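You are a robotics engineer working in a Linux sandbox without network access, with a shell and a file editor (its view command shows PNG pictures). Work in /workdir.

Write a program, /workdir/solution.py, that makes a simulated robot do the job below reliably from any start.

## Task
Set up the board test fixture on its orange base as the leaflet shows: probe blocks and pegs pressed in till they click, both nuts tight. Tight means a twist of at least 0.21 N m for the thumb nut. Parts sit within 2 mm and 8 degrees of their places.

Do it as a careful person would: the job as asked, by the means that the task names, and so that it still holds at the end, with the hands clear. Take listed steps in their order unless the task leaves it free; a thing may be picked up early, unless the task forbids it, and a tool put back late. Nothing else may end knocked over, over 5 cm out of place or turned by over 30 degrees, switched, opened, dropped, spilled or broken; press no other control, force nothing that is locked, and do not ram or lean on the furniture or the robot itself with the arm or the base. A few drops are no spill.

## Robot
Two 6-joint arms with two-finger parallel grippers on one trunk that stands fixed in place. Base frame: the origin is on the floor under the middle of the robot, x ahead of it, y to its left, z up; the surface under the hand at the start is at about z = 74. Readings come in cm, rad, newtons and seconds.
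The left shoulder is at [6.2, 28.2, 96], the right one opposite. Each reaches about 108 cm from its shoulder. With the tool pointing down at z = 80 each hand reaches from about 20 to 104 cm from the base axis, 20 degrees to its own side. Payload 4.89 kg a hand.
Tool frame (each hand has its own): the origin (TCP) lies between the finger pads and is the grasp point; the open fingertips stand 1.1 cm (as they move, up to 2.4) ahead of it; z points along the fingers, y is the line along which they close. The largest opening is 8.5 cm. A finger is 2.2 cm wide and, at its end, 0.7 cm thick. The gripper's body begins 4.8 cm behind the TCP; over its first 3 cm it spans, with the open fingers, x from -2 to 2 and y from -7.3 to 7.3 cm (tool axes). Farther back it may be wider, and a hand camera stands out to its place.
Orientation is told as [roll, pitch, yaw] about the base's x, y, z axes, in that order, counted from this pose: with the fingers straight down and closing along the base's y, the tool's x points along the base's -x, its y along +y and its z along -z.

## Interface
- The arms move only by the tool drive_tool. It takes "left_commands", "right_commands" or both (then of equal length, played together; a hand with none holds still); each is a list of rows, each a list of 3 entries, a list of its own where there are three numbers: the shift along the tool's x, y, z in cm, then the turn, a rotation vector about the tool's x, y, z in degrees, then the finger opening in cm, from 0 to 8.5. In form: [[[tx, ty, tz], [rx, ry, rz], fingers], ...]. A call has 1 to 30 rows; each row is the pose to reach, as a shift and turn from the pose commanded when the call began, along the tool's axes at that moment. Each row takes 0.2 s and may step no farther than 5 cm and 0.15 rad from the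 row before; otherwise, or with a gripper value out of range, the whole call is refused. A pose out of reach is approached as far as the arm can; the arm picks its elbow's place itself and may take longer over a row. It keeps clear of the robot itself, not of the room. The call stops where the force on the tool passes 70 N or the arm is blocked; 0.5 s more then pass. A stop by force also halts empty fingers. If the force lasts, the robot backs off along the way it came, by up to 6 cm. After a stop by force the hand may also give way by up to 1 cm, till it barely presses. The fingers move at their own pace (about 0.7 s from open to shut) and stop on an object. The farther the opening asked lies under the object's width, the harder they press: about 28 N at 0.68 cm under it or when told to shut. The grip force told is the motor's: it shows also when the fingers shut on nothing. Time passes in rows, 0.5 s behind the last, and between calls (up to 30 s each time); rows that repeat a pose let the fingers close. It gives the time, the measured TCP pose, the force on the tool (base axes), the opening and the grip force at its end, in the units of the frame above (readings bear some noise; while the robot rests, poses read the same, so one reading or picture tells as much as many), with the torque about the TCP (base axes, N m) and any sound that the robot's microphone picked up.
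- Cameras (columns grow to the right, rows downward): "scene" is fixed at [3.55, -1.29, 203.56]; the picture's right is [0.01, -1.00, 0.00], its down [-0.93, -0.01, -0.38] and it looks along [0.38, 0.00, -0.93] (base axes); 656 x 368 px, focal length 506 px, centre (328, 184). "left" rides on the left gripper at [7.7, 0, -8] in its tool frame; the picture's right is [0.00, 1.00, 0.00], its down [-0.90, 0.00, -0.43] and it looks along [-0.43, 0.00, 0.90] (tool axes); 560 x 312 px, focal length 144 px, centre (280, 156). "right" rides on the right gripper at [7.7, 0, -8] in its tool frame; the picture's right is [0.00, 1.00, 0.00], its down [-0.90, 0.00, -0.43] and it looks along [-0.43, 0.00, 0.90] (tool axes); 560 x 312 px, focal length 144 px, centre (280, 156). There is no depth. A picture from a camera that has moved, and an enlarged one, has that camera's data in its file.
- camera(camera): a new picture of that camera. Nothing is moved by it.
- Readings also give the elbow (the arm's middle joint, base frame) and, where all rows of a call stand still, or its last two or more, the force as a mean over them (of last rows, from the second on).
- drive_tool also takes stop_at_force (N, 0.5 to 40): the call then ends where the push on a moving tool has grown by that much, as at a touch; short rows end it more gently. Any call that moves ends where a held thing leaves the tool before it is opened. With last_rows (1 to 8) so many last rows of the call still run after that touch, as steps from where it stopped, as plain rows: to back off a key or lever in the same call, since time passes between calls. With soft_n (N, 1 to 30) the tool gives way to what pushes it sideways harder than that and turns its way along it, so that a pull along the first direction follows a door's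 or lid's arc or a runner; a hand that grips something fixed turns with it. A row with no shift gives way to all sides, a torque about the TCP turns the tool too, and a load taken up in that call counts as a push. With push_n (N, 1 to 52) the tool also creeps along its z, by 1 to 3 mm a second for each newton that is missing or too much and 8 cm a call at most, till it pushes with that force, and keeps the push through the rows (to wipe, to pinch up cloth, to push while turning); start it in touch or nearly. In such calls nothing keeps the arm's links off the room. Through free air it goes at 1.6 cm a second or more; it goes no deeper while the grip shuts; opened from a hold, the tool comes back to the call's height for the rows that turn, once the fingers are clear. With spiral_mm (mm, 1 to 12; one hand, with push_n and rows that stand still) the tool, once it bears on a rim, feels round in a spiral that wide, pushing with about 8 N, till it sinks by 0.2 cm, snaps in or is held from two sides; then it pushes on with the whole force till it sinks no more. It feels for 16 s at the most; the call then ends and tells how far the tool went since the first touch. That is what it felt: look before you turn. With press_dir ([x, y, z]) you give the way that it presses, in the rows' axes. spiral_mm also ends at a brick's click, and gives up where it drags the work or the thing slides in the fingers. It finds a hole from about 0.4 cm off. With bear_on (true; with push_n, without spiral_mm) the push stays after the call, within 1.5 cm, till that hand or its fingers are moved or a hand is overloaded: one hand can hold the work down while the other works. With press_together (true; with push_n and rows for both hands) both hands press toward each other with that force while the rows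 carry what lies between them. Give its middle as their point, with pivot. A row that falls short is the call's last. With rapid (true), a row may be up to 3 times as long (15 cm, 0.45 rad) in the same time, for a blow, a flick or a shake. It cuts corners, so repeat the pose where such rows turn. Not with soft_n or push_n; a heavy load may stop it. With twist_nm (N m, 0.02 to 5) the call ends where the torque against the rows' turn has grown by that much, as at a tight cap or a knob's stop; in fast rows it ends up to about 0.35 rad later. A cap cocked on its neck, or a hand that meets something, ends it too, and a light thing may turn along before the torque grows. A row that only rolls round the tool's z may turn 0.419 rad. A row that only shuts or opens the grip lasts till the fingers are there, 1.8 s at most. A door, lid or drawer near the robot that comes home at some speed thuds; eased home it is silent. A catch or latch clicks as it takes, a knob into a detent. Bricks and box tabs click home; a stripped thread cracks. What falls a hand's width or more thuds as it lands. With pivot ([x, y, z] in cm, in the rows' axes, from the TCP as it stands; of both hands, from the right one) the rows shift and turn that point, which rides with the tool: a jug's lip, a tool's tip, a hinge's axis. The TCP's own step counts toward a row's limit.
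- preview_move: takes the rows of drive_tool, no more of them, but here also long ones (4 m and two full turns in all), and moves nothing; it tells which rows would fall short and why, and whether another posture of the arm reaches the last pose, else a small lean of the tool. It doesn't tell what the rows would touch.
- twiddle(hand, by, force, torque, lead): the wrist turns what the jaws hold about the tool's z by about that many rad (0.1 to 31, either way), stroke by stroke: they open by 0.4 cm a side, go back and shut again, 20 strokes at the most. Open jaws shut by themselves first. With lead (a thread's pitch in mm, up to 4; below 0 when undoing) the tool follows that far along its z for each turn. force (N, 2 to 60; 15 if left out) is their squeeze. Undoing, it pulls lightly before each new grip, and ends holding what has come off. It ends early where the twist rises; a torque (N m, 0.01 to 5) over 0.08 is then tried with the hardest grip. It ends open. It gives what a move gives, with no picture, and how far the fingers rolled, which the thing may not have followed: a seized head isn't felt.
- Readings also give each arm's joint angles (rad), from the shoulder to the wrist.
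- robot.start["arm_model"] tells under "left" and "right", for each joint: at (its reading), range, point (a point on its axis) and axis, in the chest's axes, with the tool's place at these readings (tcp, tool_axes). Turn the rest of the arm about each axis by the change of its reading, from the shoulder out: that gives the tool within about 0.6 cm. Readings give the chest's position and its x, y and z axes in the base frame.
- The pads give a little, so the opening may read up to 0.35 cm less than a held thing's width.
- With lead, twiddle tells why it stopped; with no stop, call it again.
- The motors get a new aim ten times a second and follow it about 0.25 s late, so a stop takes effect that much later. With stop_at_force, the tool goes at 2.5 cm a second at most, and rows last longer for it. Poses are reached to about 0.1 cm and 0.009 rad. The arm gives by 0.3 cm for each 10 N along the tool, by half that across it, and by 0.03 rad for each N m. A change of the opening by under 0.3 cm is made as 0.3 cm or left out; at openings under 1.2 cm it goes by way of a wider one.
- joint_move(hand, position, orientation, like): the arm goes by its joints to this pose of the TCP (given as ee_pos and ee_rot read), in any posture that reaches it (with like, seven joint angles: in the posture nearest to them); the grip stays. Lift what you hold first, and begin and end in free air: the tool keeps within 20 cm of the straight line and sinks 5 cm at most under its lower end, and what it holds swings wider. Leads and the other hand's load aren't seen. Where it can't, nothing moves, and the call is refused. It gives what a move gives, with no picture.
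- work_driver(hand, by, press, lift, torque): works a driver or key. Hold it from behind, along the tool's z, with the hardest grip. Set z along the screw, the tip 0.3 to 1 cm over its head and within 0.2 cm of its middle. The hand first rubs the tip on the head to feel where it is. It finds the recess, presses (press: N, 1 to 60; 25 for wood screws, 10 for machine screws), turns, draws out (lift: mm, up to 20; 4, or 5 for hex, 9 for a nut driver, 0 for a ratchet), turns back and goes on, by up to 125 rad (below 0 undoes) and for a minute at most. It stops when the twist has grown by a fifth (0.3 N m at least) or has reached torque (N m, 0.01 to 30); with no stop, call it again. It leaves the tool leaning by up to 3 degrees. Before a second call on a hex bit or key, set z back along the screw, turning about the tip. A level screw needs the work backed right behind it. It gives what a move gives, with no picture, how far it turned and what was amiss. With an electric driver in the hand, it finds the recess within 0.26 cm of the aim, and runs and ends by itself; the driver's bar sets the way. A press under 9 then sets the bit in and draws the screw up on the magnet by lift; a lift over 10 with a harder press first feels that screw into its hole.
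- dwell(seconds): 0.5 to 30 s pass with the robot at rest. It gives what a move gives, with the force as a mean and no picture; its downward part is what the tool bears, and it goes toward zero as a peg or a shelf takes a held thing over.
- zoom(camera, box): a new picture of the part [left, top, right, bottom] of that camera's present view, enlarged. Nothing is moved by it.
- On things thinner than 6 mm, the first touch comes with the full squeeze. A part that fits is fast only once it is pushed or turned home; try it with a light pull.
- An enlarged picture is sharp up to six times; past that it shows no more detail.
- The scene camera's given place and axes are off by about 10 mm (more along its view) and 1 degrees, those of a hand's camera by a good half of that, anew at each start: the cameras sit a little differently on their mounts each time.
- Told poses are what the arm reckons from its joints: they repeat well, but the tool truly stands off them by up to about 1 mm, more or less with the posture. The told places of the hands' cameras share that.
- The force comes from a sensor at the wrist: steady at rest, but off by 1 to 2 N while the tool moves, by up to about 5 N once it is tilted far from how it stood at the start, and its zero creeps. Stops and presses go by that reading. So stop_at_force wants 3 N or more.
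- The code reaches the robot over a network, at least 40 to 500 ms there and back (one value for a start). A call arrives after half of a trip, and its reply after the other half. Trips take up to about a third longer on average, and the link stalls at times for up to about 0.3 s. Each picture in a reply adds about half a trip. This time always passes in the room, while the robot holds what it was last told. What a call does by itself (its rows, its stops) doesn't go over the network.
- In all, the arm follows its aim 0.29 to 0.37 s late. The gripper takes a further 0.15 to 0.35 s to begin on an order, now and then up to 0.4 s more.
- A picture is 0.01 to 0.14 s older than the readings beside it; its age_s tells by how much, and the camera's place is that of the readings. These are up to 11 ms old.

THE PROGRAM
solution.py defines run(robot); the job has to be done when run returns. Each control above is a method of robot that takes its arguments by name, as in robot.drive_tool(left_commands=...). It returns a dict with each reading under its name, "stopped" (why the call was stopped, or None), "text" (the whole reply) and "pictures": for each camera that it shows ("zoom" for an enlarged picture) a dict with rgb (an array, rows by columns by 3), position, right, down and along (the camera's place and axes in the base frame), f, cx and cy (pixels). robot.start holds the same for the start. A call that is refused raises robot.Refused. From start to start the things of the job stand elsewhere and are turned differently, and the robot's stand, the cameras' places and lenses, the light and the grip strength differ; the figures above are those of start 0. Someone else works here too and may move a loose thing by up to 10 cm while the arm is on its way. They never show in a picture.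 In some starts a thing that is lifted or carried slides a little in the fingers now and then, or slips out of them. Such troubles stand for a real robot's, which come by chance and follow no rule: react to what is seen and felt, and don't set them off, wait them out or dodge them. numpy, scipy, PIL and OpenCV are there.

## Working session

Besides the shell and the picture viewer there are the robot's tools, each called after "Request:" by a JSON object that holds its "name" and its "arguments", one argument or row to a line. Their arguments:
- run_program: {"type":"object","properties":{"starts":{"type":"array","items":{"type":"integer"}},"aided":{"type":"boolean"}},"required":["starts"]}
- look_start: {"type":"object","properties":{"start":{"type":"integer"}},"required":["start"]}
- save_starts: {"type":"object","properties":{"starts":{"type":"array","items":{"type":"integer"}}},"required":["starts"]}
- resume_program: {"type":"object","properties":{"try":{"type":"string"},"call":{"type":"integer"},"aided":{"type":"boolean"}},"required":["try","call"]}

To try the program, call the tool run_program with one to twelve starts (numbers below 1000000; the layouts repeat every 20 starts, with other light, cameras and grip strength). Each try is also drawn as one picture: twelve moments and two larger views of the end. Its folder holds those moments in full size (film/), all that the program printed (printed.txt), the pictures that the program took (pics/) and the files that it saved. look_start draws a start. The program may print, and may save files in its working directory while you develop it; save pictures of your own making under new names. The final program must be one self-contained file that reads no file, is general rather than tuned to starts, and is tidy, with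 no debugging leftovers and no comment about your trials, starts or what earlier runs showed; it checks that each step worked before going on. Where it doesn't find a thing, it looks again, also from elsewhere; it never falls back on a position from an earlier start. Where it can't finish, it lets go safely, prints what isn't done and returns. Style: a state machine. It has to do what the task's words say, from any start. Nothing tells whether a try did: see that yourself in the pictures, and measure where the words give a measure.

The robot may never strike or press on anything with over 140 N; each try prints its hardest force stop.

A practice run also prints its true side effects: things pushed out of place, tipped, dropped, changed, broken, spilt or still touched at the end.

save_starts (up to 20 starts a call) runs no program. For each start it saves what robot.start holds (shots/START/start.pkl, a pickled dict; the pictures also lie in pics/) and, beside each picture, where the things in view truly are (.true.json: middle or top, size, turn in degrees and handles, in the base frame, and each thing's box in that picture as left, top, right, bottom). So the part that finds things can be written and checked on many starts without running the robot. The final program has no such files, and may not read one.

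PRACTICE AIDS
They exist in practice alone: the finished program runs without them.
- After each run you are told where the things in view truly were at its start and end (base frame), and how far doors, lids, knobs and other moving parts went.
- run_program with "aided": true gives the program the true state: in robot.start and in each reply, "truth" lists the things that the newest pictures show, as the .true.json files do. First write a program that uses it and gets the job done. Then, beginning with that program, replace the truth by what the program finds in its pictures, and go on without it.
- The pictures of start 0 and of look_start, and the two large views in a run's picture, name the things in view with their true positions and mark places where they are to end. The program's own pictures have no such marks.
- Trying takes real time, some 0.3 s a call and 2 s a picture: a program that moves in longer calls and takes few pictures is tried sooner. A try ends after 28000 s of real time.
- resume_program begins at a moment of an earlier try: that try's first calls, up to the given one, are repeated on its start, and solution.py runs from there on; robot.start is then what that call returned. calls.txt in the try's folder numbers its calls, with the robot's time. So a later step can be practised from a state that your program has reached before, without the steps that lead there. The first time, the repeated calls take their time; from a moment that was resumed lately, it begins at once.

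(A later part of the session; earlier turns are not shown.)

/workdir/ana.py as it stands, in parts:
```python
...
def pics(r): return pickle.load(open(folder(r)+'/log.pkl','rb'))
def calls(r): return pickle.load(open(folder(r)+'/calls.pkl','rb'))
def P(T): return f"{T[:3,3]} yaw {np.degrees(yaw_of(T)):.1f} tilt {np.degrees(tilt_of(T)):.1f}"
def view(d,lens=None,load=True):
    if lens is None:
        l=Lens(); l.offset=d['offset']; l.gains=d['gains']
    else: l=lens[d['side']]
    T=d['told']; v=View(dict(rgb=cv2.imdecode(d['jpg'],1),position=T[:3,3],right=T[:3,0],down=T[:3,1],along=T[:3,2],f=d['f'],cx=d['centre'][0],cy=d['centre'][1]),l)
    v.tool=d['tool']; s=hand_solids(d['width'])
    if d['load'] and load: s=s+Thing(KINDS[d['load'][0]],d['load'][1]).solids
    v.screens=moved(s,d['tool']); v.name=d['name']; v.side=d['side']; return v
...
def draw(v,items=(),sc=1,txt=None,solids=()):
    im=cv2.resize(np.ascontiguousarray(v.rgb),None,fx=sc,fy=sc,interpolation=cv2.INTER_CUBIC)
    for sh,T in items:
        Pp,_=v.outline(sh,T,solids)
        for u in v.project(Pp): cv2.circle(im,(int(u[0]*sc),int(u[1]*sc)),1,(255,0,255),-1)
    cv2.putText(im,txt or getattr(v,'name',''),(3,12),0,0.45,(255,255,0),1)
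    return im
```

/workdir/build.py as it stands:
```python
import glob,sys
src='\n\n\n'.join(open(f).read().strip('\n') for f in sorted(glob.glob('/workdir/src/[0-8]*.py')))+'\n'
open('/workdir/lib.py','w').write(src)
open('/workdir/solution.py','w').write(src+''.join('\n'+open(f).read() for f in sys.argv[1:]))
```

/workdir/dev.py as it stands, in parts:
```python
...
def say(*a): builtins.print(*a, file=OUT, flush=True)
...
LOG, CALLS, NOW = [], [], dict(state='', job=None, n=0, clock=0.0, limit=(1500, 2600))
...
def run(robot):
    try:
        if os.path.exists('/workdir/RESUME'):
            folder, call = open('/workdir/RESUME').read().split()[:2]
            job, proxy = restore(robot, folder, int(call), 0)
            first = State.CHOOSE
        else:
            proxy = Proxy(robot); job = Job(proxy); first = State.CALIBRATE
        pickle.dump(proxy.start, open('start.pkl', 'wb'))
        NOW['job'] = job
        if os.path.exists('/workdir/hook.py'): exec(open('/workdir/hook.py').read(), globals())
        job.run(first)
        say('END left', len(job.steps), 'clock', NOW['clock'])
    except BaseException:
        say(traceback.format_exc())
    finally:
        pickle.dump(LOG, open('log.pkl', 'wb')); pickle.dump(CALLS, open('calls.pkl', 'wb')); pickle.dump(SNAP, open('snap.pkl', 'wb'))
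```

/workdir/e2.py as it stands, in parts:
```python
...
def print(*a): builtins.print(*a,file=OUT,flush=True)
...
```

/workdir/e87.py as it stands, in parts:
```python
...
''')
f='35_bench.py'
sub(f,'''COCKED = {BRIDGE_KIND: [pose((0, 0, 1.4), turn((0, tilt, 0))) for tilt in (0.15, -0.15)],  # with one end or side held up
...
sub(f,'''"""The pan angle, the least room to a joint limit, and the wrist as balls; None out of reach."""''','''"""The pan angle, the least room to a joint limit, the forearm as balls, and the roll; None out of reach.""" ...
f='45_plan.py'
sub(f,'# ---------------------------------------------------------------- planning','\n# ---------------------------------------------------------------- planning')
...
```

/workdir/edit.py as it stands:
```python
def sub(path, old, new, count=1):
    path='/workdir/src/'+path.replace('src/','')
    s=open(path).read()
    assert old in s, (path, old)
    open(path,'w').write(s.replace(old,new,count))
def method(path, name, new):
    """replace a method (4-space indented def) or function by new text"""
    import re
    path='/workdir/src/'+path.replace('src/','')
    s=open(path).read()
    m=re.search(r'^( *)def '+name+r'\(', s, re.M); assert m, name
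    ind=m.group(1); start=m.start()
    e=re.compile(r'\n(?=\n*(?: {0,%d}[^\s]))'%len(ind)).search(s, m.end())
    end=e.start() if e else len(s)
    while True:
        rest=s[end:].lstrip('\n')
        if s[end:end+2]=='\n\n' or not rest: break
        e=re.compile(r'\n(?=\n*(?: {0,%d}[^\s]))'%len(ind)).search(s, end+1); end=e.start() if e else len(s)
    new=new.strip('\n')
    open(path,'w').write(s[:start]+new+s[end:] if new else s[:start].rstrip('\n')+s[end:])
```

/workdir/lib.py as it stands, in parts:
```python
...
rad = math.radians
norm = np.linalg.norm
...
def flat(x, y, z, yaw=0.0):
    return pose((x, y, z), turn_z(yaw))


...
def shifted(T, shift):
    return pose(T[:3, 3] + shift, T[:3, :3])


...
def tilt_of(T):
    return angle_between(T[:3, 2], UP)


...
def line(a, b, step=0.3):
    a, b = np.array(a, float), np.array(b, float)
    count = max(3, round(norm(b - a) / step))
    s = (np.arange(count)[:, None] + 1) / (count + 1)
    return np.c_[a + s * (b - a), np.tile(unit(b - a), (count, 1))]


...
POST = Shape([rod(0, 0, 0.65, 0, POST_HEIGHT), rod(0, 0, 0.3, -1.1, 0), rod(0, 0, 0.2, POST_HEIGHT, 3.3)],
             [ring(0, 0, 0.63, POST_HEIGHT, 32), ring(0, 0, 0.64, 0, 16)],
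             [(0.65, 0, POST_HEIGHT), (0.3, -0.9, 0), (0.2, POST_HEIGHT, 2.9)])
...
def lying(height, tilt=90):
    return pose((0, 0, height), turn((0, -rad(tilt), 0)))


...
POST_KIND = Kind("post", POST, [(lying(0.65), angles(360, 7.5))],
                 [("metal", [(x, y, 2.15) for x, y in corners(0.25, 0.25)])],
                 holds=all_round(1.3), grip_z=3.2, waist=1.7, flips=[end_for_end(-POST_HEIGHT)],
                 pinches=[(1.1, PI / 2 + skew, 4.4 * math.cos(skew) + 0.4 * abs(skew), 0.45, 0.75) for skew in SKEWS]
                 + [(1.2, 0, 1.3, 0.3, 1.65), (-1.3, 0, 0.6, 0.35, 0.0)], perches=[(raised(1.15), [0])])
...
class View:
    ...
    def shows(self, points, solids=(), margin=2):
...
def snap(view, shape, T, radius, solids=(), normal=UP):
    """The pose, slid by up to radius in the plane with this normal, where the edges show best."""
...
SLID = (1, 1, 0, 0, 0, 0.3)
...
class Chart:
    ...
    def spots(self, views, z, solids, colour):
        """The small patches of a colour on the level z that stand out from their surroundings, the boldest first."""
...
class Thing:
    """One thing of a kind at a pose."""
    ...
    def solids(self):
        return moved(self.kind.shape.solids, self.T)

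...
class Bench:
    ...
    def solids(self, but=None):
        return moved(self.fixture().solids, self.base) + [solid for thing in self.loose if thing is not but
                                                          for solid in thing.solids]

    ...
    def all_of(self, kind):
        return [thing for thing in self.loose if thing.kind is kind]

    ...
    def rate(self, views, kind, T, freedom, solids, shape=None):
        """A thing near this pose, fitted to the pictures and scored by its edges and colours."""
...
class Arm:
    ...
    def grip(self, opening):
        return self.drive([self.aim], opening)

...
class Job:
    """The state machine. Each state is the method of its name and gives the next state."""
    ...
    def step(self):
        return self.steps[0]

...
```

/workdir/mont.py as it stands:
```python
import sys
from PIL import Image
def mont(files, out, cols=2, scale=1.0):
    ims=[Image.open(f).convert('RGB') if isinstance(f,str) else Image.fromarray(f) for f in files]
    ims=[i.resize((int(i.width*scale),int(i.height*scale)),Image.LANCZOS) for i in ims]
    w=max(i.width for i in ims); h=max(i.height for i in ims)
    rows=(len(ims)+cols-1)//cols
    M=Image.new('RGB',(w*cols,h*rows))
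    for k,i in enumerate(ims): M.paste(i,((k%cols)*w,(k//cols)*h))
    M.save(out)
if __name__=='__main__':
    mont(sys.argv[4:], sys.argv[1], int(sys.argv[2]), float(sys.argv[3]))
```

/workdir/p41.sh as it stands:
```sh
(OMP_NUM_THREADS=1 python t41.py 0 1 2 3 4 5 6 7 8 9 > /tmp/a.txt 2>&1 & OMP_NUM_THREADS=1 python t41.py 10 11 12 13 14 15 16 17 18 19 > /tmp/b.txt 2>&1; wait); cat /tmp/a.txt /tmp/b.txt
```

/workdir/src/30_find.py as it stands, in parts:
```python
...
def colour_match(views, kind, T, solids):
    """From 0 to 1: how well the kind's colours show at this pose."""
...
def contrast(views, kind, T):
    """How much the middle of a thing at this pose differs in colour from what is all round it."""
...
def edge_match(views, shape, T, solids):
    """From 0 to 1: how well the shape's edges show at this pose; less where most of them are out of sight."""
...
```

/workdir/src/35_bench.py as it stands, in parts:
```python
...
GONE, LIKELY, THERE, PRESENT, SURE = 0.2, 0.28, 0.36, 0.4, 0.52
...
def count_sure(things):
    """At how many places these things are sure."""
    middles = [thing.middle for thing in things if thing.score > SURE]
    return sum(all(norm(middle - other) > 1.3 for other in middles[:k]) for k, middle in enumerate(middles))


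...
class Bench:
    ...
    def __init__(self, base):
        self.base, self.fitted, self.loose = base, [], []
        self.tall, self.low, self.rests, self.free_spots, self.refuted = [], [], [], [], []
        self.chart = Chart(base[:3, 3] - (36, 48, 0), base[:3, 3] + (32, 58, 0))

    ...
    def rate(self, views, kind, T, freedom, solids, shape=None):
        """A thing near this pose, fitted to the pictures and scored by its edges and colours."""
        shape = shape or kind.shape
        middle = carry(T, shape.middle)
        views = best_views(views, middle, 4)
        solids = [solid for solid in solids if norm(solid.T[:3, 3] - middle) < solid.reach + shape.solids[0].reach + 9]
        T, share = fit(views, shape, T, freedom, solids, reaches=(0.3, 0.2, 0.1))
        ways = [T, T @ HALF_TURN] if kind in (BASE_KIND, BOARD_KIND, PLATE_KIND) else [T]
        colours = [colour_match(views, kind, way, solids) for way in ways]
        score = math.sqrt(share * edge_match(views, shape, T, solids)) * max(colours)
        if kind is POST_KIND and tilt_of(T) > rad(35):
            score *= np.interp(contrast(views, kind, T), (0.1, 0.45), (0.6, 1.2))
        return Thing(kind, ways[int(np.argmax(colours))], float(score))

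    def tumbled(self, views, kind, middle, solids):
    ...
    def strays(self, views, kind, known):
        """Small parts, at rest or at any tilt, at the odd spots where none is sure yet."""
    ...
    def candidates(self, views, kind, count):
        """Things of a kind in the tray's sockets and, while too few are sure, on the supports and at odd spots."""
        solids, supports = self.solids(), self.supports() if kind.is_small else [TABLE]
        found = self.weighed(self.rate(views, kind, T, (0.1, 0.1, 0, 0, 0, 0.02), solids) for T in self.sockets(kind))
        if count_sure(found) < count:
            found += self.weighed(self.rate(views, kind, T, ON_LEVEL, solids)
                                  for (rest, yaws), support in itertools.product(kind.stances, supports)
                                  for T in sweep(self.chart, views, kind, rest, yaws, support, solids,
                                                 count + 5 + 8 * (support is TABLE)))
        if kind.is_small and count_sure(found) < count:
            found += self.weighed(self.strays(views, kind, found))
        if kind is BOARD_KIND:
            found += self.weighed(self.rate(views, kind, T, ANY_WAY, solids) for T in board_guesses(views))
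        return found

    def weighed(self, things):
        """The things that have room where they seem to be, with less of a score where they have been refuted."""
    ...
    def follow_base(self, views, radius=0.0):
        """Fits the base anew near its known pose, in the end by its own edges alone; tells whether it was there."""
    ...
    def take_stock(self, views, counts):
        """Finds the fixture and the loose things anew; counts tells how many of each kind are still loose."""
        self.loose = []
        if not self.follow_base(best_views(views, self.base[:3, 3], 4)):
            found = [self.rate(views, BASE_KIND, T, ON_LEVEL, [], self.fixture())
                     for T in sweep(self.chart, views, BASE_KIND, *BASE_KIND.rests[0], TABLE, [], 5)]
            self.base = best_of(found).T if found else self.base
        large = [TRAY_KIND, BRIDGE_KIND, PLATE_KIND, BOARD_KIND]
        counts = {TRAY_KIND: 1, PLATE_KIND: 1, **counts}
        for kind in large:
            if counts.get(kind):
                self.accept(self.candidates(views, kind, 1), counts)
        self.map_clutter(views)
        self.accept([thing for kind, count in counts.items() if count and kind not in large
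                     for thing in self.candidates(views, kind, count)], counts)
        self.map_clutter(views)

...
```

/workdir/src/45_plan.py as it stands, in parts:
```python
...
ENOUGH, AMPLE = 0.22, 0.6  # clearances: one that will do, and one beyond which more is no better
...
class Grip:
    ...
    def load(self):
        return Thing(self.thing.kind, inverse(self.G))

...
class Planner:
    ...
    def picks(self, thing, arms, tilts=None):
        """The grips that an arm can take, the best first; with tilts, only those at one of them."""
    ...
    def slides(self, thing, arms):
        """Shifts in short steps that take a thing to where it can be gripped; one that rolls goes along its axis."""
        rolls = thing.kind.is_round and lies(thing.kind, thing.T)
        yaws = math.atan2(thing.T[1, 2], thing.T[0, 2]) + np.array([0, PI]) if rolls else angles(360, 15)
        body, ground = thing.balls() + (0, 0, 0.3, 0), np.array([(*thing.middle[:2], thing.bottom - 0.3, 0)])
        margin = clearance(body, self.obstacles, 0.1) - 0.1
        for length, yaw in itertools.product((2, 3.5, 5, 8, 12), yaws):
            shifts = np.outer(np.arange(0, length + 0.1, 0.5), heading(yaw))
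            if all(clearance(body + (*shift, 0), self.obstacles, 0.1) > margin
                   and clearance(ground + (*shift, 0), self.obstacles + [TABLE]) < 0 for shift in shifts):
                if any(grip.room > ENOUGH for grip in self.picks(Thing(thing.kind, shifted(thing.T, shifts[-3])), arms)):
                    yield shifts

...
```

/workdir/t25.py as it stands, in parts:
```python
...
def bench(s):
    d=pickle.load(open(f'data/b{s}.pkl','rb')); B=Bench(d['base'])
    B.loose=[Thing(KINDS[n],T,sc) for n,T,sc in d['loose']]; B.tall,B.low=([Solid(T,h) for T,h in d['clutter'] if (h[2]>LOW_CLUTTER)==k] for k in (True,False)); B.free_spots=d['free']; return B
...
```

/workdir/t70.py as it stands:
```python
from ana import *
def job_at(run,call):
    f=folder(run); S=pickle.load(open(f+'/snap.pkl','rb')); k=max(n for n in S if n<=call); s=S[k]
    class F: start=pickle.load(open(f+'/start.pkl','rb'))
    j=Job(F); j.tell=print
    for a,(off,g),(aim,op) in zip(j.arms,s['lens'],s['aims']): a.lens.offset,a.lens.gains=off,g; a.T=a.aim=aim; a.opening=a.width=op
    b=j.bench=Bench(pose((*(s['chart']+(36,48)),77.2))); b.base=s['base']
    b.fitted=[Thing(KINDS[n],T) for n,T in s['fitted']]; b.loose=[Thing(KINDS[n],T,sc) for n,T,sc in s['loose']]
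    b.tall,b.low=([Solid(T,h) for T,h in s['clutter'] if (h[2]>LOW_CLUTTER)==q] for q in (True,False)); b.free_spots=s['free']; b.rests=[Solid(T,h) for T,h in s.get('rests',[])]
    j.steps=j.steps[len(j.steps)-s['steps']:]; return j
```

View /workdir/v/a.png

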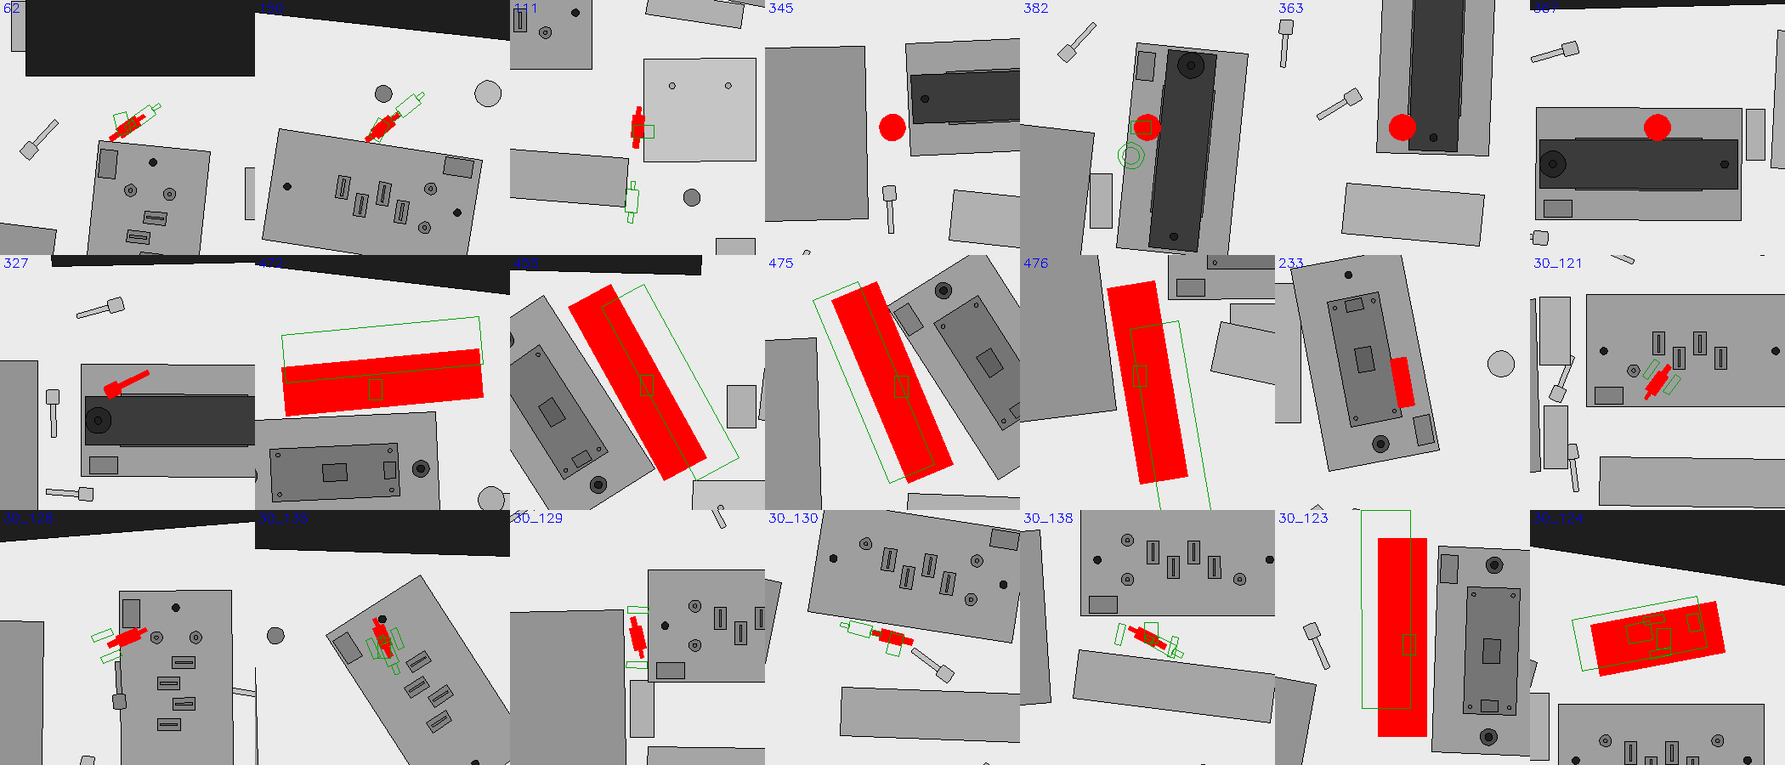

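```bash
cd /workdir && python - <<'EOF'
from edit import *
sub('45_plan.py','''                if any(grip.room > ENOUGH for grip in self.picks(Thing(thing.kind, shifted(thing.T, shifts[-3])), arms)):
''','''                nearly_there = Thing(thing.kind, shifted(thing.T, shifts[-3]))
                if any(grip.room > ENOUGH for grip in self.picks(nearly_there, arms)):
''')
s=open('dev.py').read()
s=s.replace("""folder, call = open('/workdir/RESUME').read().split()[:2]""","""def far(line):
                f, c = line.split(); aims = pickle.load(open(f'/workdir/runs/{f}/snap.pkl', 'rb'))[int(c)]['aims']
                return sum(norm(aim[:3, 3] - robot.start[side + '_ee_pos']) for (aim, _), side in zip(aims, ('left', 'right'))) + abs(robot.start['clock'] - next(r['clock'] for r in pickle.load(open(f'/workdir/runs/{f}/calls.pkl', 'rb'))[::-1] if r['n'] <= int(c) and 'clock' in r)) * .1
            folder, call = min(open('/workdir/RESUME').read().strip().split('\\n'), key=far).split()
            say('RESUMED', folder, call)""")
open('dev.py','w').write(s)
open('RESUME','w').write('\n'.join(f'030_start{s} {c}' for s,c in [(121,258),(128,381),(135,169),(129,305),(130,342),(138,361),(123,642),(124,297)]))
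open('hook_until.py','w').write('''
_choose = Job.choose
FIRST = []
def _ch(self):
    FIRST.append(self.step.kind)
    if self.step.kind is not FIRST[0]:
        say('END kind done', NOW['clock']); raise KeyboardInterrupt
    return _choose(self)
Job.choose = _ch
NOW['limit'] = (NOW['n'] + 260, 2800)
''')
EOF
cp hook_until.py hook.py; python build.py dev.py; python lint.py | tail -2; grep -n "== choose" runs/030_start130/log.txt | tail -8; sed -n 340,345p runs/030_start130/calls.txt
```

```text
undefined []
long []
504:== choose [post 7] t=527 cpu=121 call=307
567:== choose [post 7] t=570 cpu=178 call=342
610:== choose [post 7] t=622 cpu=238 call=367
653:== choose [post 7] t=672 cpu=300 call=392
699:== choose [post 7] t=729 cpu=358 call=416
750:== choose [post 7] t=792 cpu=422 call=446
793:== choose [post 7] t=842 cpu=483 call=471
839:== choose [post 7] t=901 cpu=534 call=495
340 570.1 s drive_tool
341 570.2 s zoom
342 570.4 s zoom
343 603.3 s drive_tool
344 606.3 s drive_tool
345 606.4 s zoom
```

Request:
{"name": "resume_program", "arguments": {
  "try": "030_start130",
  "call": 342,
  "aided": true
}}

```text
start 130: the program ran to its end; ended at 918 s after 161 calls; force stops 0; side effects: none; picture: runs/031_start130/film.png
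truly, at the start (base frame, cm): fixture base middle [54.5, 5.3, 79.6], turned 81.0 degrees; support post middle [38.9, 29.7, 79.0], turned -102.0 degrees; support post middle [43.4, 28.8, 79.0], turned -102.0 degrees; support post middle [47.9, 27.8, 79.0], turned -102.0 degrees; support post middle [52.4, 26.9, 79.0], turned -102.0 degrees; main board middle [61.8, -22.2, 76.3], turned -71.0 degrees; pressure bridge middle [39.2, 3.0, 76.3], turned -92.0 degrees; spacer sleeve middle [65.8, 4.1, 76.6], turned 38.0 degrees; spacer sleeve middle [42.6, -11.2, 76.6], turned -164.0 degrees; blue probe block middle [38.0, 25.3, 78.7], turned -102.0 degrees; red probe block middle [42.5, 24.4, 78.7], turned -102.0 degrees; green probe block middle [47.0, 23.4, 78.7], turned -102.0 degrees; yellow probe block middle [51.5, 22.5, 78.7], turned -102.0 degrees; pressure peg middle [44.6, 3.9, 74.6], turned 54.0 degrees; pressure peg middle [31.9, -3.3, 74.6], turned -132.0 degrees; pressure peg middle [32.6, 10.8, 74.6], turned 97.0 degrees
truly, at the end (base frame, cm): fixture base middle [54.5, 5.3, 79.6], turned 81.0 degrees; support post middle [47.7, 8.4, 74.7], turned -5.0 degrees; support post middle [51.5, -0.3, 78.2], turned -68.0 degrees; support post middle [57.5, 10.9, 78.2], turned -99.0 degrees; support post middle [55.7, -0.9, 78.2], turned -112.0 degrees; main board middle [61.8, -22.2, 76.3], turned -71.0 degrees; pressure bridge middle [39.2, 3.0, 76.3], turned -92.0 degrees; spacer sleeve middle [65.8, 4.1, 76.6], turned 38.0 degrees; spacer sleeve middle [42.6, -11.2, 76.6], turned -164.0 degrees; blue probe block middle [53.9, 6.5, 77.9], turned -98.0 degrees; red probe block middle [53.2, 2.2, 77.9], turned -99.0 degrees; green probe block middle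 [55.8, 8.4, 77.9], turned -99.0 degrees; yellow probe block middle [55.1, 4.1, 77.9], turned -99.0 degrees; pressure peg middle [44.6, 3.9, 74.6], turned 54.0 degrees; pressure peg middle [31.9, -3.3, 74.6], turned -132.0 degrees; pressure peg middle [32.6, 10.8, 74.6], turned 97.0 degrees
Not done: the post at [6.  2.1] on the base.
Not done: the board at [0. 0.] on the base.
Not done: the sleeve at [-9.2  0. ] on the base.
Not done: the sleeve at [9.2 0. ] on the base.
Not done: the bridge at [0. 0.] on the base.
Not done: the nut at [-9.2  0. ] on the base.
Not done: the nut at [9.2 0. ] on the base.
Not done: the peg at [-4.  -1.6] on the base.
Not done: the peg at [-4.   1.6] on the base.
Not done: the peg at [ 4.  -1.6] on the base.
Not done: the peg at [4.  1.6] on the base.
```

```bash
cd /workdir; grep -vE "pic [0-9]+|^        (peg|sleeve|board|bridge|tray|plate)" runs/031_start130/log.txt | grep -vE "^ +#[0-9]+ drive_tool.*F=.* g=0 $" | cut -c1-190 | head -70
```

```text
RESUMED 030_start130 342
== choose [post 7] t=0 cpu=1 call=343
    plan: False
!! No post is within reach; looking again.
== free [post 7] t=0 cpu=1 call=343
    refit: True post [47.79  9.48 74.65] yaw -94.6 tilt 90.0 score 0.78
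    plan: True left post at [47.7   8.38 74.65] tilt 180 w 4.4 open 5.2 cost 3.49 final False [59.86 35.78 74.65]
== locate [post 7] t=578 cpu=4 call=346
    refit: True post [47.77  9.47 74.65] yaw -94.6 tilt 90.0 score 0.78
    plan: True left post at [47.69  8.37 74.65] tilt 180 w 4.4 open 5.2 cost 3.44 final False [59.86 35.78 74.65]
    refit: True post [47.8   9.48 74.65] yaw -94.6 tilt 90.0 score 0.79
== pick [post 7] t=587 cpu=7 call=350
      #352 drive_tool 7 {'stop_at_force': 8} t=590 l p=[47.69  8.36 79.24] F=[-0.2  1.3  1.9] Mz=0.00 w=5.20 g=0 stopped in row 3 (left hand): force; 
!! pick: the fingers met something on their way to the post
== recover [post 7] t=590 cpu=7 call=352
      #353 dwell 0 {'seconds': 1.0} t=592 l p=[47.71  8.43 79.25] F=[-0.5  0.1 -0.2] Mz=-0.01 w=5.20 g=0 
== survey [post 7] t=594 cpu=7 call=355
    follow_base: True [54.61  5.34 77.2 ] yaw 81.1 tilt 0.0
    take_stock: 
        nut [ 33.41 -15.16  75.4 ] yaw -2.3 tilt 0.0 0.84
        nut [65.94 -7.15 75.4 ] yaw -11.7 tilt 0.0 0.77
        post [40.91 -0.15 77.95] yaw 0.0 tilt 0.0 0.28
== choose [post 7] t=616 cpu=59 call=380
    plan: True right post at [40.91 -0.15 79.05] tilt 0 w 1.3 open 2.5 cost 1.07 final True [53.46 11.6  77.2 ]
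== locate [post 7] t=616 cpu=59 call=380
    refit: False post [40.91 -0.15 77.95] yaw 0.0 tilt 0.0 score 0.28
    refit: False post [40.91 -0.15 77.95] yaw 0.0 tilt 0.0 score 0.28
!! The post is not where it was seen; looking again.
== survey [post 7] t=653 cpu=61 call=385
    follow_base: True [54.62  5.32 77.2 ] yaw 81.3 tilt 0.0
    take_stock: 
        nut [65.98 -7.14 75.4 ] yaw 6.0 tilt 0.0 0.84
        nut [ 33.45 -15.18  75.4 ] yaw 4.9 tilt 0.0 0.84
        post [47.74  9.43 74.65] yaw 87.6 tilt 90.0 0.48
== choose [post 7] t=678 cpu=117 call=410
    plan: False
!! No post is within reach; looking again.
== free [post 7] t=678 cpu=118 call=410
    refit: True post [47.76  9.47 74.65] yaw 87.6 tilt 90.0 score 0.78
    plan: True right post at [47.67  8.37 74.65] tilt 180 w 4.4 open 5.2 cost 3.89 final False [66.93 19.3  74.65]
== locate [post 7] t=715 cpu=120 call=413
    refit: False post [47.76  9.47 74.65] yaw 87.6 tilt 90.0 score 0.78
    refit: False post [47.76  9.47 74.65] yaw 87.6 tilt 90.0 score 0.78
!! The post is not where it was seen; looking again.
== survey [post 7] t=730 cpu=122 call=419
    follow_base: True [54.62  5.33 77.2 ] yaw 81.2 tilt 0.0
    take_stock: 
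        nut [ 33.43 -15.16  75.4 ] yaw 5.7 tilt 0.0 0.82
        nut [65.97 -7.14 75.4 ] yaw 8.9 tilt 0.0 0.80
        post [38.66 -6.77 77.45] yaw 0.2 tilt 90.0 0.35
== choose [post 7] t=753 cpu=169 call=439
    plan: True right post at [37.56 -6.77 77.45] tilt 180 w 1.3 open 2.5 cost 1.77 final False [ 74.01 -20.92  74.65]
== locate [post 7] t=753 cpu=171 call=439
    refit: True post [38.59 -6.56 77.45] yaw 0.2 tilt 90.0 score 0.41
    refit: False post [38.59 -6.56 77.45] yaw 0.2 tilt 90.0 score 0.41
!! The post is not where it was seen; looking again.
== survey [post 7] t=789 cpu=173 call=444
    follow_base: True [54.63  5.33 77.2 ] yaw 81.2 tilt 0.0
    take_stock: 
        nut [ 33.42 -15.15  75.4 ] yaw 3.8 tilt 0.0 0.83
        nut [65.94 -7.14 75.4 ] yaw 11.2 tilt 0.0 0.76
== choose [post 7] t=814 cpu=206 call=469
!! No post is in sight; looking again.
== survey [post 7] t=814 cpu=206 call=469
    follow_base: True [54.61  5.31 77.2 ] yaw 81.3 tilt 0.0
    take_stock: 
        nut [65.97 -7.15 75.4 ] yaw -4.9 tilt 0.0 0.84
        nut [ 33.41 -15.19  75.4 ] yaw 5.7 tilt 0.0 0.84
        post [47.37  7.05 74.65] yaw -101.6 tilt 90.0 0.32
== choose [post 7] t=866 cpu=257 call=494
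```

```bash
cd /workdir && export OMP_NUM_THREADS=1 && cat > t100.py <<'EOF'
from t70 import *
from mont import mont
D=pics('31_130'); ims=[]
T=flat(47.78,9.47,74,rad(-94.6))@lying(0.65)
for d in D:
    if d['name'] in('free','locate') and d['n']<420:
        v=view(d); b=bench(d); th=b.all_of(POST_KIND)[0]; so=b.solids(th)
        r=b.rate([v],POST_KIND,th.T,SLID,so)
        print(d['n'],d['name'],d['side'],v.eye,P(th.T),'%.2f'%r.score,'edge %.2f col %.2f con %.2f'%(edge_match([v],POST,r.T,so),colour_match([v],POST_KIND,r.T,so),contrast([v],POST_KIND,r.T)),v.shows(th.middle,so))
        ims.append(draw(v,[(POST,th.T)],1,f"{d['n']} {d['name']}",so))
mont(ims,'v/a.png',4,0.8)
EOF
python t100.py; cat src/30_find.py | sed -n 1,140p
```

```text
346 free left [42.34 15.31 95.15] [47.28  7.05 74.65] yaw -104.3 tilt 90.0 0.64 edge 0.46 col 0.93 con 0.87 [ True]
348 locate left [43.12 15.81 95.15] [47.79  9.48 74.65] yaw -94.6 tilt 90.0 0.78 edge 0.51 col 0.98 con 0.89 [ True]
350 locate left [40.05  9.05 88.14] [47.77  9.47 74.65] yaw -94.6 tilt 90.0 0.43 edge 0.61 col 0.97 con 0.11 [ True]
383 locate right [35.44 -6.77 99.16] [40.91 -0.15 77.95] yaw 0.0 tilt 0.0 0.02 edge 0.03 col 0.50 con 0.08 [ True]
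385 locate right [35.38  7.16 99.16] [40.91 -0.15 77.95] yaw 0.0 tilt 0.0 0.08 edge 0.05 col 1.00 con 0.06 [ True]
413 free left [42.52 15.42 95.11] [47.74  9.43 74.65] yaw 87.6 tilt 90.0 0.78 edge 0.52 col 0.98 con 0.86 [ True]
417 locate right [52.66  0.64 94.56] [47.76  9.47 74.65] yaw 87.6 tilt 90.0 0.26 edge 0.42 col 0.50 con 0.34 [ True]
419 locate right [53.77 14.55 94.57] [47.76  9.47 74.65] yaw 87.6 tilt 90.0 0.33 edge 0.44 col 0.52 con 0.68 [ True]

# ---------------------------------------------------------------- finding the parts

# Each colour as ramps: its hue with the spread, then saturation and value as (none, full) or (none, full, full, none).
COLOURS = {"red": ((358, 12), (0.2, 0.4), (0.15, 0.3)),
           "orange": ((21, 11), (0.2, 0.4), (0.15, 0.3)),
           "yellow": ((47, 13), (0.2, 0.4), (0.15, 0.3)),
           "green": ((135, 32), (0.2, 0.4), (0.15, 0.3)),
           "blue": ((220, 25), (0.2, 0.4), (0.15, 0.3)),
           "reddish": ((3, 20), (0.1, 0.3), (0.1, 0.2)),
           "cream": ((42, 30), (0.02, 0.07, 0.3, 0.45), (0.45, 0.7)),
           "ivory": ((55, 45), (0.02, 0.05, 0.3, 0.45), (0.4, 0.6)),
           "white": (None, (-1, 0, 0.2, 0.35), (0.7, 1.0)),
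           "slate": (None, (-1, 0, 0.15, 0.3), (-1, 0, 0.95, 1.15)),
           "dark": (None, (-1, 0), (-1, 0, 0.62, 0.85)),
           "metal": (None, (-1, 0, 0.12, 0.22), (0.5, 0.7))}

BENCH_TINT = np.array([0.97, 1.01, 1.02])


def likeness(rgb, colour):
    """From 0 to 1: how much the values look like a named colour."""
    hsv = cv2.cvtColor(np.maximum(rgb, 1e-4).astype(np.float32).reshape(1, -1, 3), cv2.COLOR_RGB2HSV).reshape(rgb.shape)
    hue, *ramps = COLOURS[colour]
    like = 1.0 if hue is None else np.clip(1.5 - np.abs((hsv[..., 0] - hue[0] + 180) % 360 - 180) / hue[1], 0, 1)
    for k, ramp in enumerate(ramps, 1):
        like = like * np.interp(hsv[..., k], ramp, (0, 1, 1, 0)[:len(ramp)])
    return like


def balance(views, base):
    """Takes a camera's colour cast and exposure out, by the bench around the base."""
    grid = np.array([(x, y, 0) for x in range(-20, 12) for y in range(-34, 36)]) + (*base[:2, 3], TABLE_Z)
    colours = np.vstack([view.colours(grid[view.shows(grid)]) for view in views if view.shows(grid).any()])
    tints = colours / np.maximum(colours.mean(1, keepdims=True), 0.01)
    off = norm(tints - np.median(tints, 0), axis=1)
    views[0].lens.gains *= BENCH_TINT / np.median(colours[off <= max(0.05, np.percentile(off, 20))], 0)


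def blobs(mask, least=1):
    """Middles and areas of a mask's patches."""
    _, _, stats, middles = cv2.connectedComponentsWithStats(mask.astype(np.uint8))
    keep = stats[1:, 4] >= least
    return middles[1:][keep] + 0.5, stats[1:, 4][keep]


def colour_spots(view, colour, z, low, high):
    """Places at height z of the patches of a colour whose area lies between low and high (cm2)."""
    middles, areas = blobs(likeness(view.image(), colour) > 0.5, 3)
    spots = []
    for uv, area in zip(middles, areas):
        if view.ray(uv)[2] < -0.3:
            p, px, py = view.on_level(uv + np.array([[0, 0], [1, 0], [0, 1]]), z)
            if low < area * norm(np.cross(px - p, py - p)) < high:
                spots.append(p)
    return spots


def find_base(view, table):
    """The base's pose from its coloured slot marks, or None."""
    z = table + BASE_HEIGHT
    spots = {colour: colour_spots(view, colour, z, 1.5, 9) for colour in ("green", "blue", "yellow")}
    marks = {colour: [(x + i, y + j, 0) for i, j in corners(0.62, 1.15)] for colour, (x, y) in SLOTS.items()}
    marks["orange"] = [(x, y, 0) for x in (-6, -3, 0, 3, 6, 9.5) for y in (-4.5, 4.5)]
    best, best_score = None, 0.6
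    for one, other in itertools.combinations(spots, 2):
        own = np.subtract(SLOTS[other], SLOTS[one])
        for a, b in itertools.product(spots[one], spots[other]):
            if abs(norm(b - a) / norm(own) - 1) < 0.2:
                yaw = math.atan2(b[1] - a[1], b[0] - a[0]) - math.atan2(own[1], own[0])
                T = pose((a + b) / 2 - turn_z(yaw) @ np.r_[np.add(SLOTS[one], SLOTS[other]) / 2, 0], turn_z(yaw))
                score = np.mean([likeness(view.colours(carry(T, p)), colour).mean() for colour, p in marks.items()])
                if score > best_score:
                    best, best_score = T, score
    if best is None:
        return None
    return fit([view], BASE, best, (3, 3, 1, 0, 0, 0.5), reaches=(0.6, 0.4, 0.25, 0.15))[0]


class Chart:
    """A grid over a part of the bench, on which pictures are laid as seen from above."""

    def __init__(self, low, high, pitch=0.15):
        self.low, self.high, self.pitch = np.array(low[:2], float), np.array(high[:2], float), pitch
        x, y = (np.arange(low[k], high[k], pitch) for k in (0, 1))
        self.xy = np.stack(np.meshgrid(x, y, indexing="ij"), -1)
        self.size = self.xy.shape[:2]

    def cells(self, points):
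        return np.round((np.asarray(points)[..., :2] - self.low) / self.pitch).astype(int)

    def covers(self, points):
        """The cells under the points' hull."""
        mask = np.zeros(self.size, np.uint8)
        cv2.fillConvexPoly(mask, cv2.convexHull(self.cells(points)[:, ::-1].astype(np.int32)), 1)
        return mask > 0

    def part(self, points, margin):
        """The chart of so much of this one as lies around some points."""
        points = np.clip(points[:, :2], self.low, self.high)
        return Chart(np.maximum(points.min(0) - margin, self.low), np.minimum(points.max(0) + margin, self.high))

    def layers(self, views, z, solids):
        """For each view that shows some of the level z: its window, colours and weights."""
        points = np.dstack([self.xy, np.full(self.size, z)])
        coarse = points[::5, ::5]
        for view in views:
            seen = view.shows(coarse.reshape(-1, 3), solids, 6).reshape(coarse.shape[:2])
            if seen.sum() > 20:
                weight = seen * (unit(view.eye - coarse)[..., 2] ** 2 * view.f / norm(view.eye - coarse, axis=-1)) ** 2
                weight = cv2.erode(weight.astype(np.float32), np.ones((2, 2)))
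                i, j = np.nonzero(seen)
                window = np.s_[5 * i.min():5 * i.max() + 1, 5 * j.min():5 * j.max() + 1]
                yield window, view.colours(points[window]), weight.repeat(5, 0).repeat(5, 1)[window]

    def mosaic(self, views, z, solids):
        """The colours on the level z, and which cells were seen."""
        colours, total = np.zeros(self.size + (3,), np.float32), np.zeros(self.size, np.float32)
        for window, layer, weight in self.layers(views, z, solids):
            colours[window] += layer * weight[..., None] ** 2
            total[window] += weight ** 2
        return colours / np.maximum(total, 1e-6)[..., None], total > 0

    def patches(self, mask, least):
        """The places of each patch of the mask that is at least so large (cm2), the largest first."""
        count, labels, stats, _ = cv2.connectedComponentsWithStats(mask.astype(np.uint8))
        order = sorted(range(1, count), key=lambda k: -stats[k, 4])
        return [self.xy[labels == k] for k in order if stats[k, 4] * self.pitch ** 2 >= least]

    def spots(self, views, z, solids, colour):
        """The small patches of a colour on the level z that stand out from their surroundings, the boldest first."""
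        odd, total = np.zeros(self.size), np.zeros(self.size)
        for window, colours, weight in self.layers(views, z, solids):
            image = (150 * np.sqrt(colours)).clip(0, 255).astype(np.uint8)
            more = (image - cv2.medianBlur(image, 35).astype(float)) / 30
            boldness = np.maximum(more.mean(2) * (-1 if colour == "dark" else 1), 3 * more.std(2))
            odd[window] += weight * likeness(colours, colour) * boldness.clip(0, 1)
            total[window] += weight
        odd /= np.maximum(total, 1e-6)
        mask = cv2.morphologyEx((odd > 0.5).astype(np.uint8), cv2.MORPH_OPEN, np.ones((3, 3)))
```

View /workdir/v/a.png

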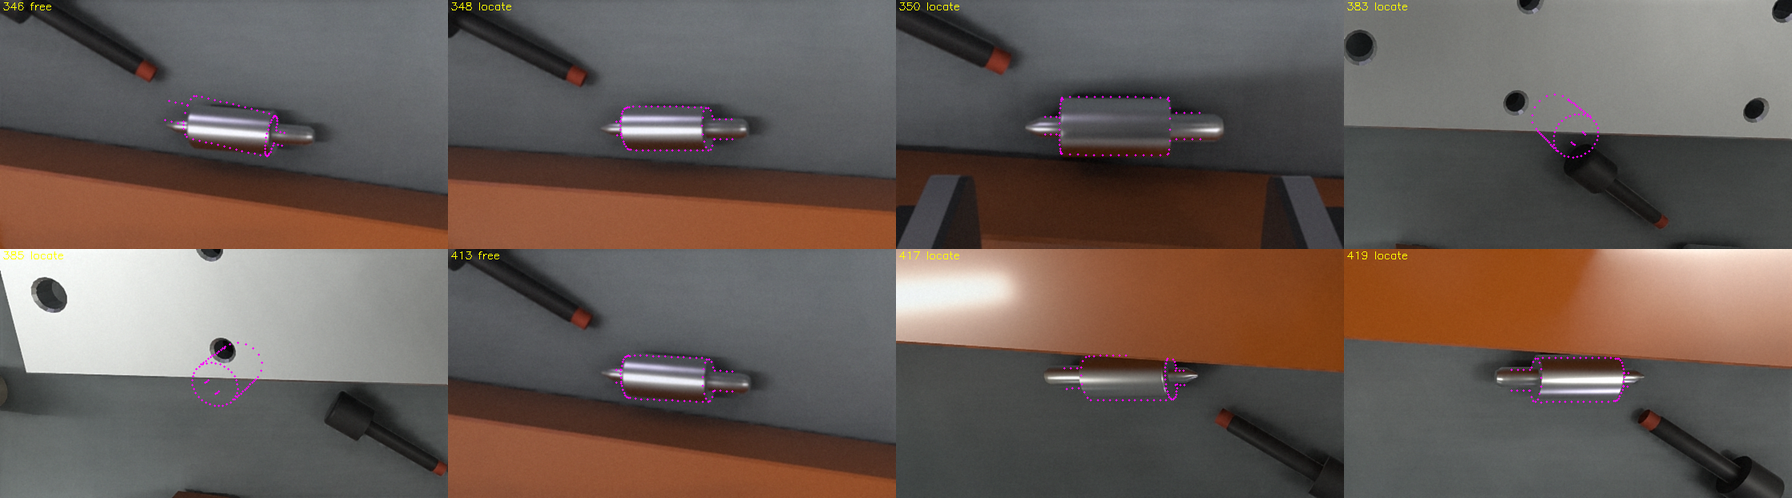

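```bash
cd /workdir && cat src/30_find.py | sed -n 140,262p; grep -n "def edge_match" -A22 src/20_vision.py; grep -n "def best_views" -A12 src/*.py
```

```text
        mask = cv2.morphologyEx((odd > 0.5).astype(np.uint8), cv2.MORPH_OPEN, np.ones((3, 3)))
        patches = [points for points in self.patches(mask, 1.0) if np.ptp(points, axis=0).max() < 6]
        patches.sort(key=lambda points: -odd[tuple(self.cells(points).T)].mean())
        return [np.r_[points.mean(0), z] for points in patches]

    def edge_field(self, views, z, solids, colour):
        """The edges on the level z, chiefly by a colour, as complex numbers: strength and twice the normal's angle."""
        field, total = np.zeros(self.size, np.complex64), np.zeros(self.size, np.float32)
        for window, colours, weight in self.layers(views, z, solids):
            image = cv2.GaussianBlur(np.sqrt(colours + 0.02), (0, 0), 0.6)
            slope = cv2.Sobel(image, cv2.CV_32F, 0, 1) + 1j * cv2.Sobel(image, cv2.CV_32F, 1, 0)
            edge = (slope ** 2).mean(2)
            step = np.sqrt(np.abs(edge)) / 3
            near = 0.4 + 0.6 * cv2.dilate(likeness(colours, colour), np.ones((7, 7)))
            field[window] += weight * near * edge / (9 * (step + 1e-6) * (step + 0.05))
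            total[window] += weight
        return field / np.maximum(total, 1e-6)


def centred(kind, rest):
    """The resting pose with the thing's middle over the origin."""
    return shifted(rest, -carry(rest, kind.shape.middle) * (1, 1, 0))


def sweep(chart, views, kind, rest, yaws, support, solids, count):
    """The poses on a support that best match the pictures' edges, of a thing that rests as given at any yaw."""
    shape, chart, ground = kind.shape, chart.part(support.corners(), 3), support.corners()[:, 2].max()
    middle = carry(rest, shape.middle)
    edges = shape.outline(carry(inverse(rest), middle + (0, 0.01, 500)))
    points, tangents = carry(rest, edges[:, :3]), edges[:, 3:] @ rest[:3, :3].T
    level = np.median(points[:, 2])
    keep = (np.abs(points[:, 2] - level) < 0.7) & (np.abs(tangents[:, 2]) < 0.9)
    points, bearings = points[keep] - middle, np.arctan2(tangents[keep, 1], tangents[keep, 0])
    size = [fft.next_fast_len(n) for n in chart.size]
    spectrum = fft.fft2(chart.edge_field(views, ground + level, solids, kind.marks[0][0]), size)
    best, best_yaw = np.zeros(size, np.float32), np.zeros(size, np.float32)
    for yaw in yaws:
        pattern = np.zeros(size, np.complex64)
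        cells = np.round((points @ turn_z(yaw).T)[:, :2] / chart.pitch).astype(int) % size
        np.add.at(pattern, tuple(cells.T), -np.exp(2j * (bearings + yaw)) / len(bearings))
        score = fft.ifft2(spectrum * fft.fft2(pattern).conj()).real
        best_yaw[score > best] = yaw
        best = np.maximum(best, score)
    best = best[:chart.size[0], :chart.size[1]] * chart.covers(support.corners())
    peaks = np.argwhere((best == cv2.dilate(best, np.ones((7, 7)))) & (best > 0.12))
    return [flat(*chart.xy[i, j], ground, best_yaw[i, j]) @ centred(kind, rest)
            for i, j in peaks[np.argsort(-best[tuple(peaks.T)])][:count]]


def best_views(views, point, count):
    """The views that show a point largest."""
    showing = [view for view in views if view.shows(point, margin=12)[0]]
    return sorted(showing, key=lambda view: norm(view.eye - point) / view.f)[:count]


def colour_match(views, kind, T, solids):
    """From 0 to 1: how well the kind's colours show at this pose."""
    matches = []
    for colour, own in kind.marks:
        points = carry(T, own)
        seen = [(view, view.shows(points, solids)) for view in views]
        likes = [np.maximum(likeness(view.colours(points[shown]), colour), 0.7 * view.glares(points[shown])).mean()
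                 for view, shown in seen if shown.any()]
        matches.append(np.mean(sorted(likes)[len(likes) // 2:]) if likes else 0.5)
    return float(np.mean(matches))


def contrast(views, kind, T):
    """How much the middle of a thing at this pose differs in colour from what is all round it."""
    contrasts = []
    for view in views:
        uv = view.project(carry(T, kind.shape.edges[:, :3]))
        hull, scale = cv2.convexHull(uv.astype(np.float32))[:, 0], view.scale(T[:3, 3])
        rim = np.vstack([np.linspace(a, b, 1 + int(3 * norm(b - a) / scale), endpoint=False)
                         for a, b in zip(hull, np.roll(hull, 1, 0))])
        outside = sample(view.image(), rim + 0.45 * scale * unit(rim - hull.mean(0)))
        inside = view.colours(carry(T, np.outer(np.linspace(-0.9, 0.9, 7), UP) + kind.shape.middle))
        contrasts.append(np.percentile(norm(np.sqrt(outside) - np.sqrt(inside).mean(0), axis=1), 20))
    return float(np.mean(contrasts)) if contrasts else 0.0


def edge_match(views, shape, T, solids):
    """From 0 to 1: how well the shape's edges show at this pose; less where most of them are out of sight."""
    strengths, in_sight = [], 0.0
    for view in views:
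        points, tangents = view.outline(shape, T, solids)
        if len(points) >= 6:
            strengths.append(view.edge_strength(*view.normals(points, tangents), 1.0))
            in_sight = max(in_sight, len(points) / len(shape.outline(carry(inverse(T), view.eye))))
    return float(np.concatenate(strengths).mean()) * min(1.0, in_sight / 0.6) ** 2 if strengths else 0.0


def board_guesses(views):
    """Poses of the board, at any tilt, from the corners of its green; glare may hide one end."""
    for view in views:
        image = view.image()
        r, g, b = np.moveaxis(image, 2, 0)
        green = (likeness(image, "green") > 0.5) & (g - b > 0.4 * (g - r))
        green = cv2.morphologyEx(green.astype(np.uint8), cv2.MORPH_CLOSE, np.ones((5, 5)))
        for contour in cv2.findContours(green, cv2.RETR_EXTERNAL, cv2.CHAIN_APPROX_SIMPLE)[0]:
            hull = cv2.convexHull(contour)
            if len(hull) < 4 or cv2.contourArea(contour) < max(300, 0.4 * cv2.contourArea(hull)):
                continue
            uv = cv2.approxPolyN(hull.astype(np.float32), 4).reshape(-1, 2) + 0.5
            if len(uv) != 4 or view.ray(uv)[:, 2].max() > -0.2:
                continue
            places = view.on_level(uv, TABLE_Z + 2)
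            sides = np.roll(places, -1, 0) - places
            order = np.arange(4) if np.cross(sides[0], sides[1])[2] < 0 else np.arange(4)[::-1]
            if norm(places[order[1]] - places[order[0]]) > norm(places[order[2]] - places[order[1]]):
                order = np.roll(order, 1)
            if not 35 < norm(np.cross(sides[0], sides[1])) < 140:
                continue
            rays = ((uv[order] - view.centre) / view.f).astype(float)
            for low, high in ((-6.8, 6.8), (-4.5, 6.8), (-6.8, 4.5)):
                own = np.array([(high, 2.8, 0), (high, -2.8, 0), (low, -2.8, 0), (low, 2.8, 0)])
                for spin, shift in zip(*cv2.solvePnPGeneric(own, rays, np.eye(3), None, flags=cv2.SOLVEPNP_IPPE)[1:3]):
                    T = view.T @ pose(shift.ravel(), turn(spin))
                    if np.isfinite(T).all() and tilt_of(T) < 0.9 and -3 < T[2, 3] - TABLE_Z < 11:
                        T, share = fit([view], BOARD, T, ANY_WAY, reaches=(0.5, 0.35, 0.2, 0.1))
                        if share > 0.55 and tilt_of(T) < 0.9 and angle_between(view.eye - T[:3, 3], T[:3, 2]) < 1.2:
                            yield T
src/30_find.py:189:def best_views(views, point, count):
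src/30_find.py-190-    """The views that show a point largest."""
src/30_find.py-191-    showing = [view for view in views if view.shows(point, margin=12)[0]]
src/30_find.py-192-    return sorted(showing, key=lambda view: norm(view.eye - point) / view.f)[:count]
src/30_find.py-193-
src/30_find.py-194-
src/30_find.py-195-def colour_match(views, kind, T, solids):
src/30_find.py-196-    """From 0 to 1: how well the kind's colours show at this pose."""
src/30_find.py-197-    matches = []
src/30_find.py-198-    for colour, own in kind.marks:
src/30_find.py-199-        points = carry(T, own)
src/30_find.py-200-        seen = [(view, view.shows(points, solids)) for view in views]
src/30_find.py-201-        likes = [np.maximum(likeness(view.colours(points[shown]), colour), 0.7 * view.glares(points[shown])).mean()
```

```bash
cd /workdir && export OMP_NUM_THREADS=1 && python - <<'EOF'
from edit import *
sub('35_bench.py','''        score = math.sqrt(share * edge_match(views, shape, T, solids)) * max(colours)
        if kind is POST_KIND and tilt_of(T) > rad(35):
            score *= np.interp(contrast(views, kind, T), (0.1, 0.45), (0.6, 1.2))
        return Thing(kind, ways[int(np.argmax(colours))], float(score))
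''','''        look = max(colours)
        if kind is POST_KIND and tilt_of(T) > rad(35):  # its flank mirrors all around, so its colour tells less
            look = math.sqrt(look) * np.interp(contrast(views, kind, T), (0.1, 0.45), (0.6, 1.2))
        score = math.sqrt(share * edge_match(views, shape, T, solids)) * look
        return Thing(kind, ways[int(np.argmax(colours))], float(score))
''')
sub('35_bench.py','''        """Things of a kind in the tray's sockets and, while too few are sure, on the supports and at odd spots."""
''','''        """Things of a kind in the tray's sockets and, while too few are sure, wherever else they may be."""
''')
sub('35_bench.py','''        if kind.is_small and count_sure(found) < count:
            found += self.weighed(self.strays(views, kind, found))
''','''        if kind.is_small and count_sure(found) < count:
            found += self.weighed(self.strays(views, kind, found) + [self.rate(views, kind, thing.T, SLID, solids)
                                                                     for thing in self.earlier if thing.kind is kind])
''')
sub('35_bench.py','''        self.loose = []
        if not self.follow_base(best''','''        self.earlier, self.loose = [thing for thing in self.loose if thing.score > SURE], []
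        if not self.follow_base(best''')
sub('35_bench.py','self.base, self.fitted, self.loose = base, [], []','self.base, self.fitted, self.loose, self.earlier = base, [], [], []')
EOF
python build.py > /dev/null; sed -i 's/out.append(.(bold).); continue/out.append("(bold)"); continue/' t41.py; time bash p41.sh
```

```text
0 15s pegL45 pegR45 pegL75:0.45>relay pegL45 pegL105>relay pegR45
1 13s pegL180/5.0:0.45>EARLY pegL45 pegL60 pegL60 pegL75:0.45>relay pegL45
2 12s pegL45 pegL45 pegR60 pegL105:0.59>relay pegL45
3 13s pegL45 pegL45 pegR90>relay pegR60 pegL105>relay pegL45
4 12s sleR45 pegR45 pegL45 pegL45 pegR90>relay pegR45
5 11s pegL45 pegL45 pegL60 pegL180/5.0>relay pegR30
6 11s pegL45 pegL45 pegL60 pegL90>relay pegL30
7 16s (bold) pegR223/5.0:0.49>EARLY pegL45 pegL60 pegL105>relay pegL45 pegL201/0.6:0.48>relay pegR45
8 14s pegL45 pegR45 pegR90:0.37>relay pegR45 pegR105:0.38>relay pegR45
9 14s pegL45 pegL60 pegL60>relay pegL60 pegL90>relay pegL45
10 13s pegL45 pegL60 pegL60 pegL201/5.0:0.50>relay pegL45
11 19s pegL45 pegL90>relay pegR45 pegL90>relay pegL45 pegL75:0.40>relay pegL45
12 14s (bold) nutL0:0.24 nutR0:0.24 pegL45 pegL60 pegL90>relay pegL60 pegL135:0.57>relay pegL45:0.54
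13 14s sleR45:0.36 pegL45 pegL60 pegL60>relay pegR45 pegL75>relay pegR45
14 16s pegL45 pegR45 pegR90>relay pegR60 pegL75>relay pegR45
15 10s pegR45 pegL45 pegL60 pegL90:0.43>relay pegL45
16 13s pegL45 pegR60:0.42 pegR60>relay pegR45 pegL180/0.6>relay pegL45
17 11s pegL45 pegL45 pegL60 pegL75>relay pegL45
18 19s pegL60:0.40 pegL75>relay pegL45 pegR75>relay pegR45:0.48 pegL105:0.52>relay pegL45
19 11s sleR45 pegL45 pegL60 pegR60:0.35 pegL180/5.0>relay pegL45
real	2m21.059s
user	4m32.009s
sys	0m0.144s
```

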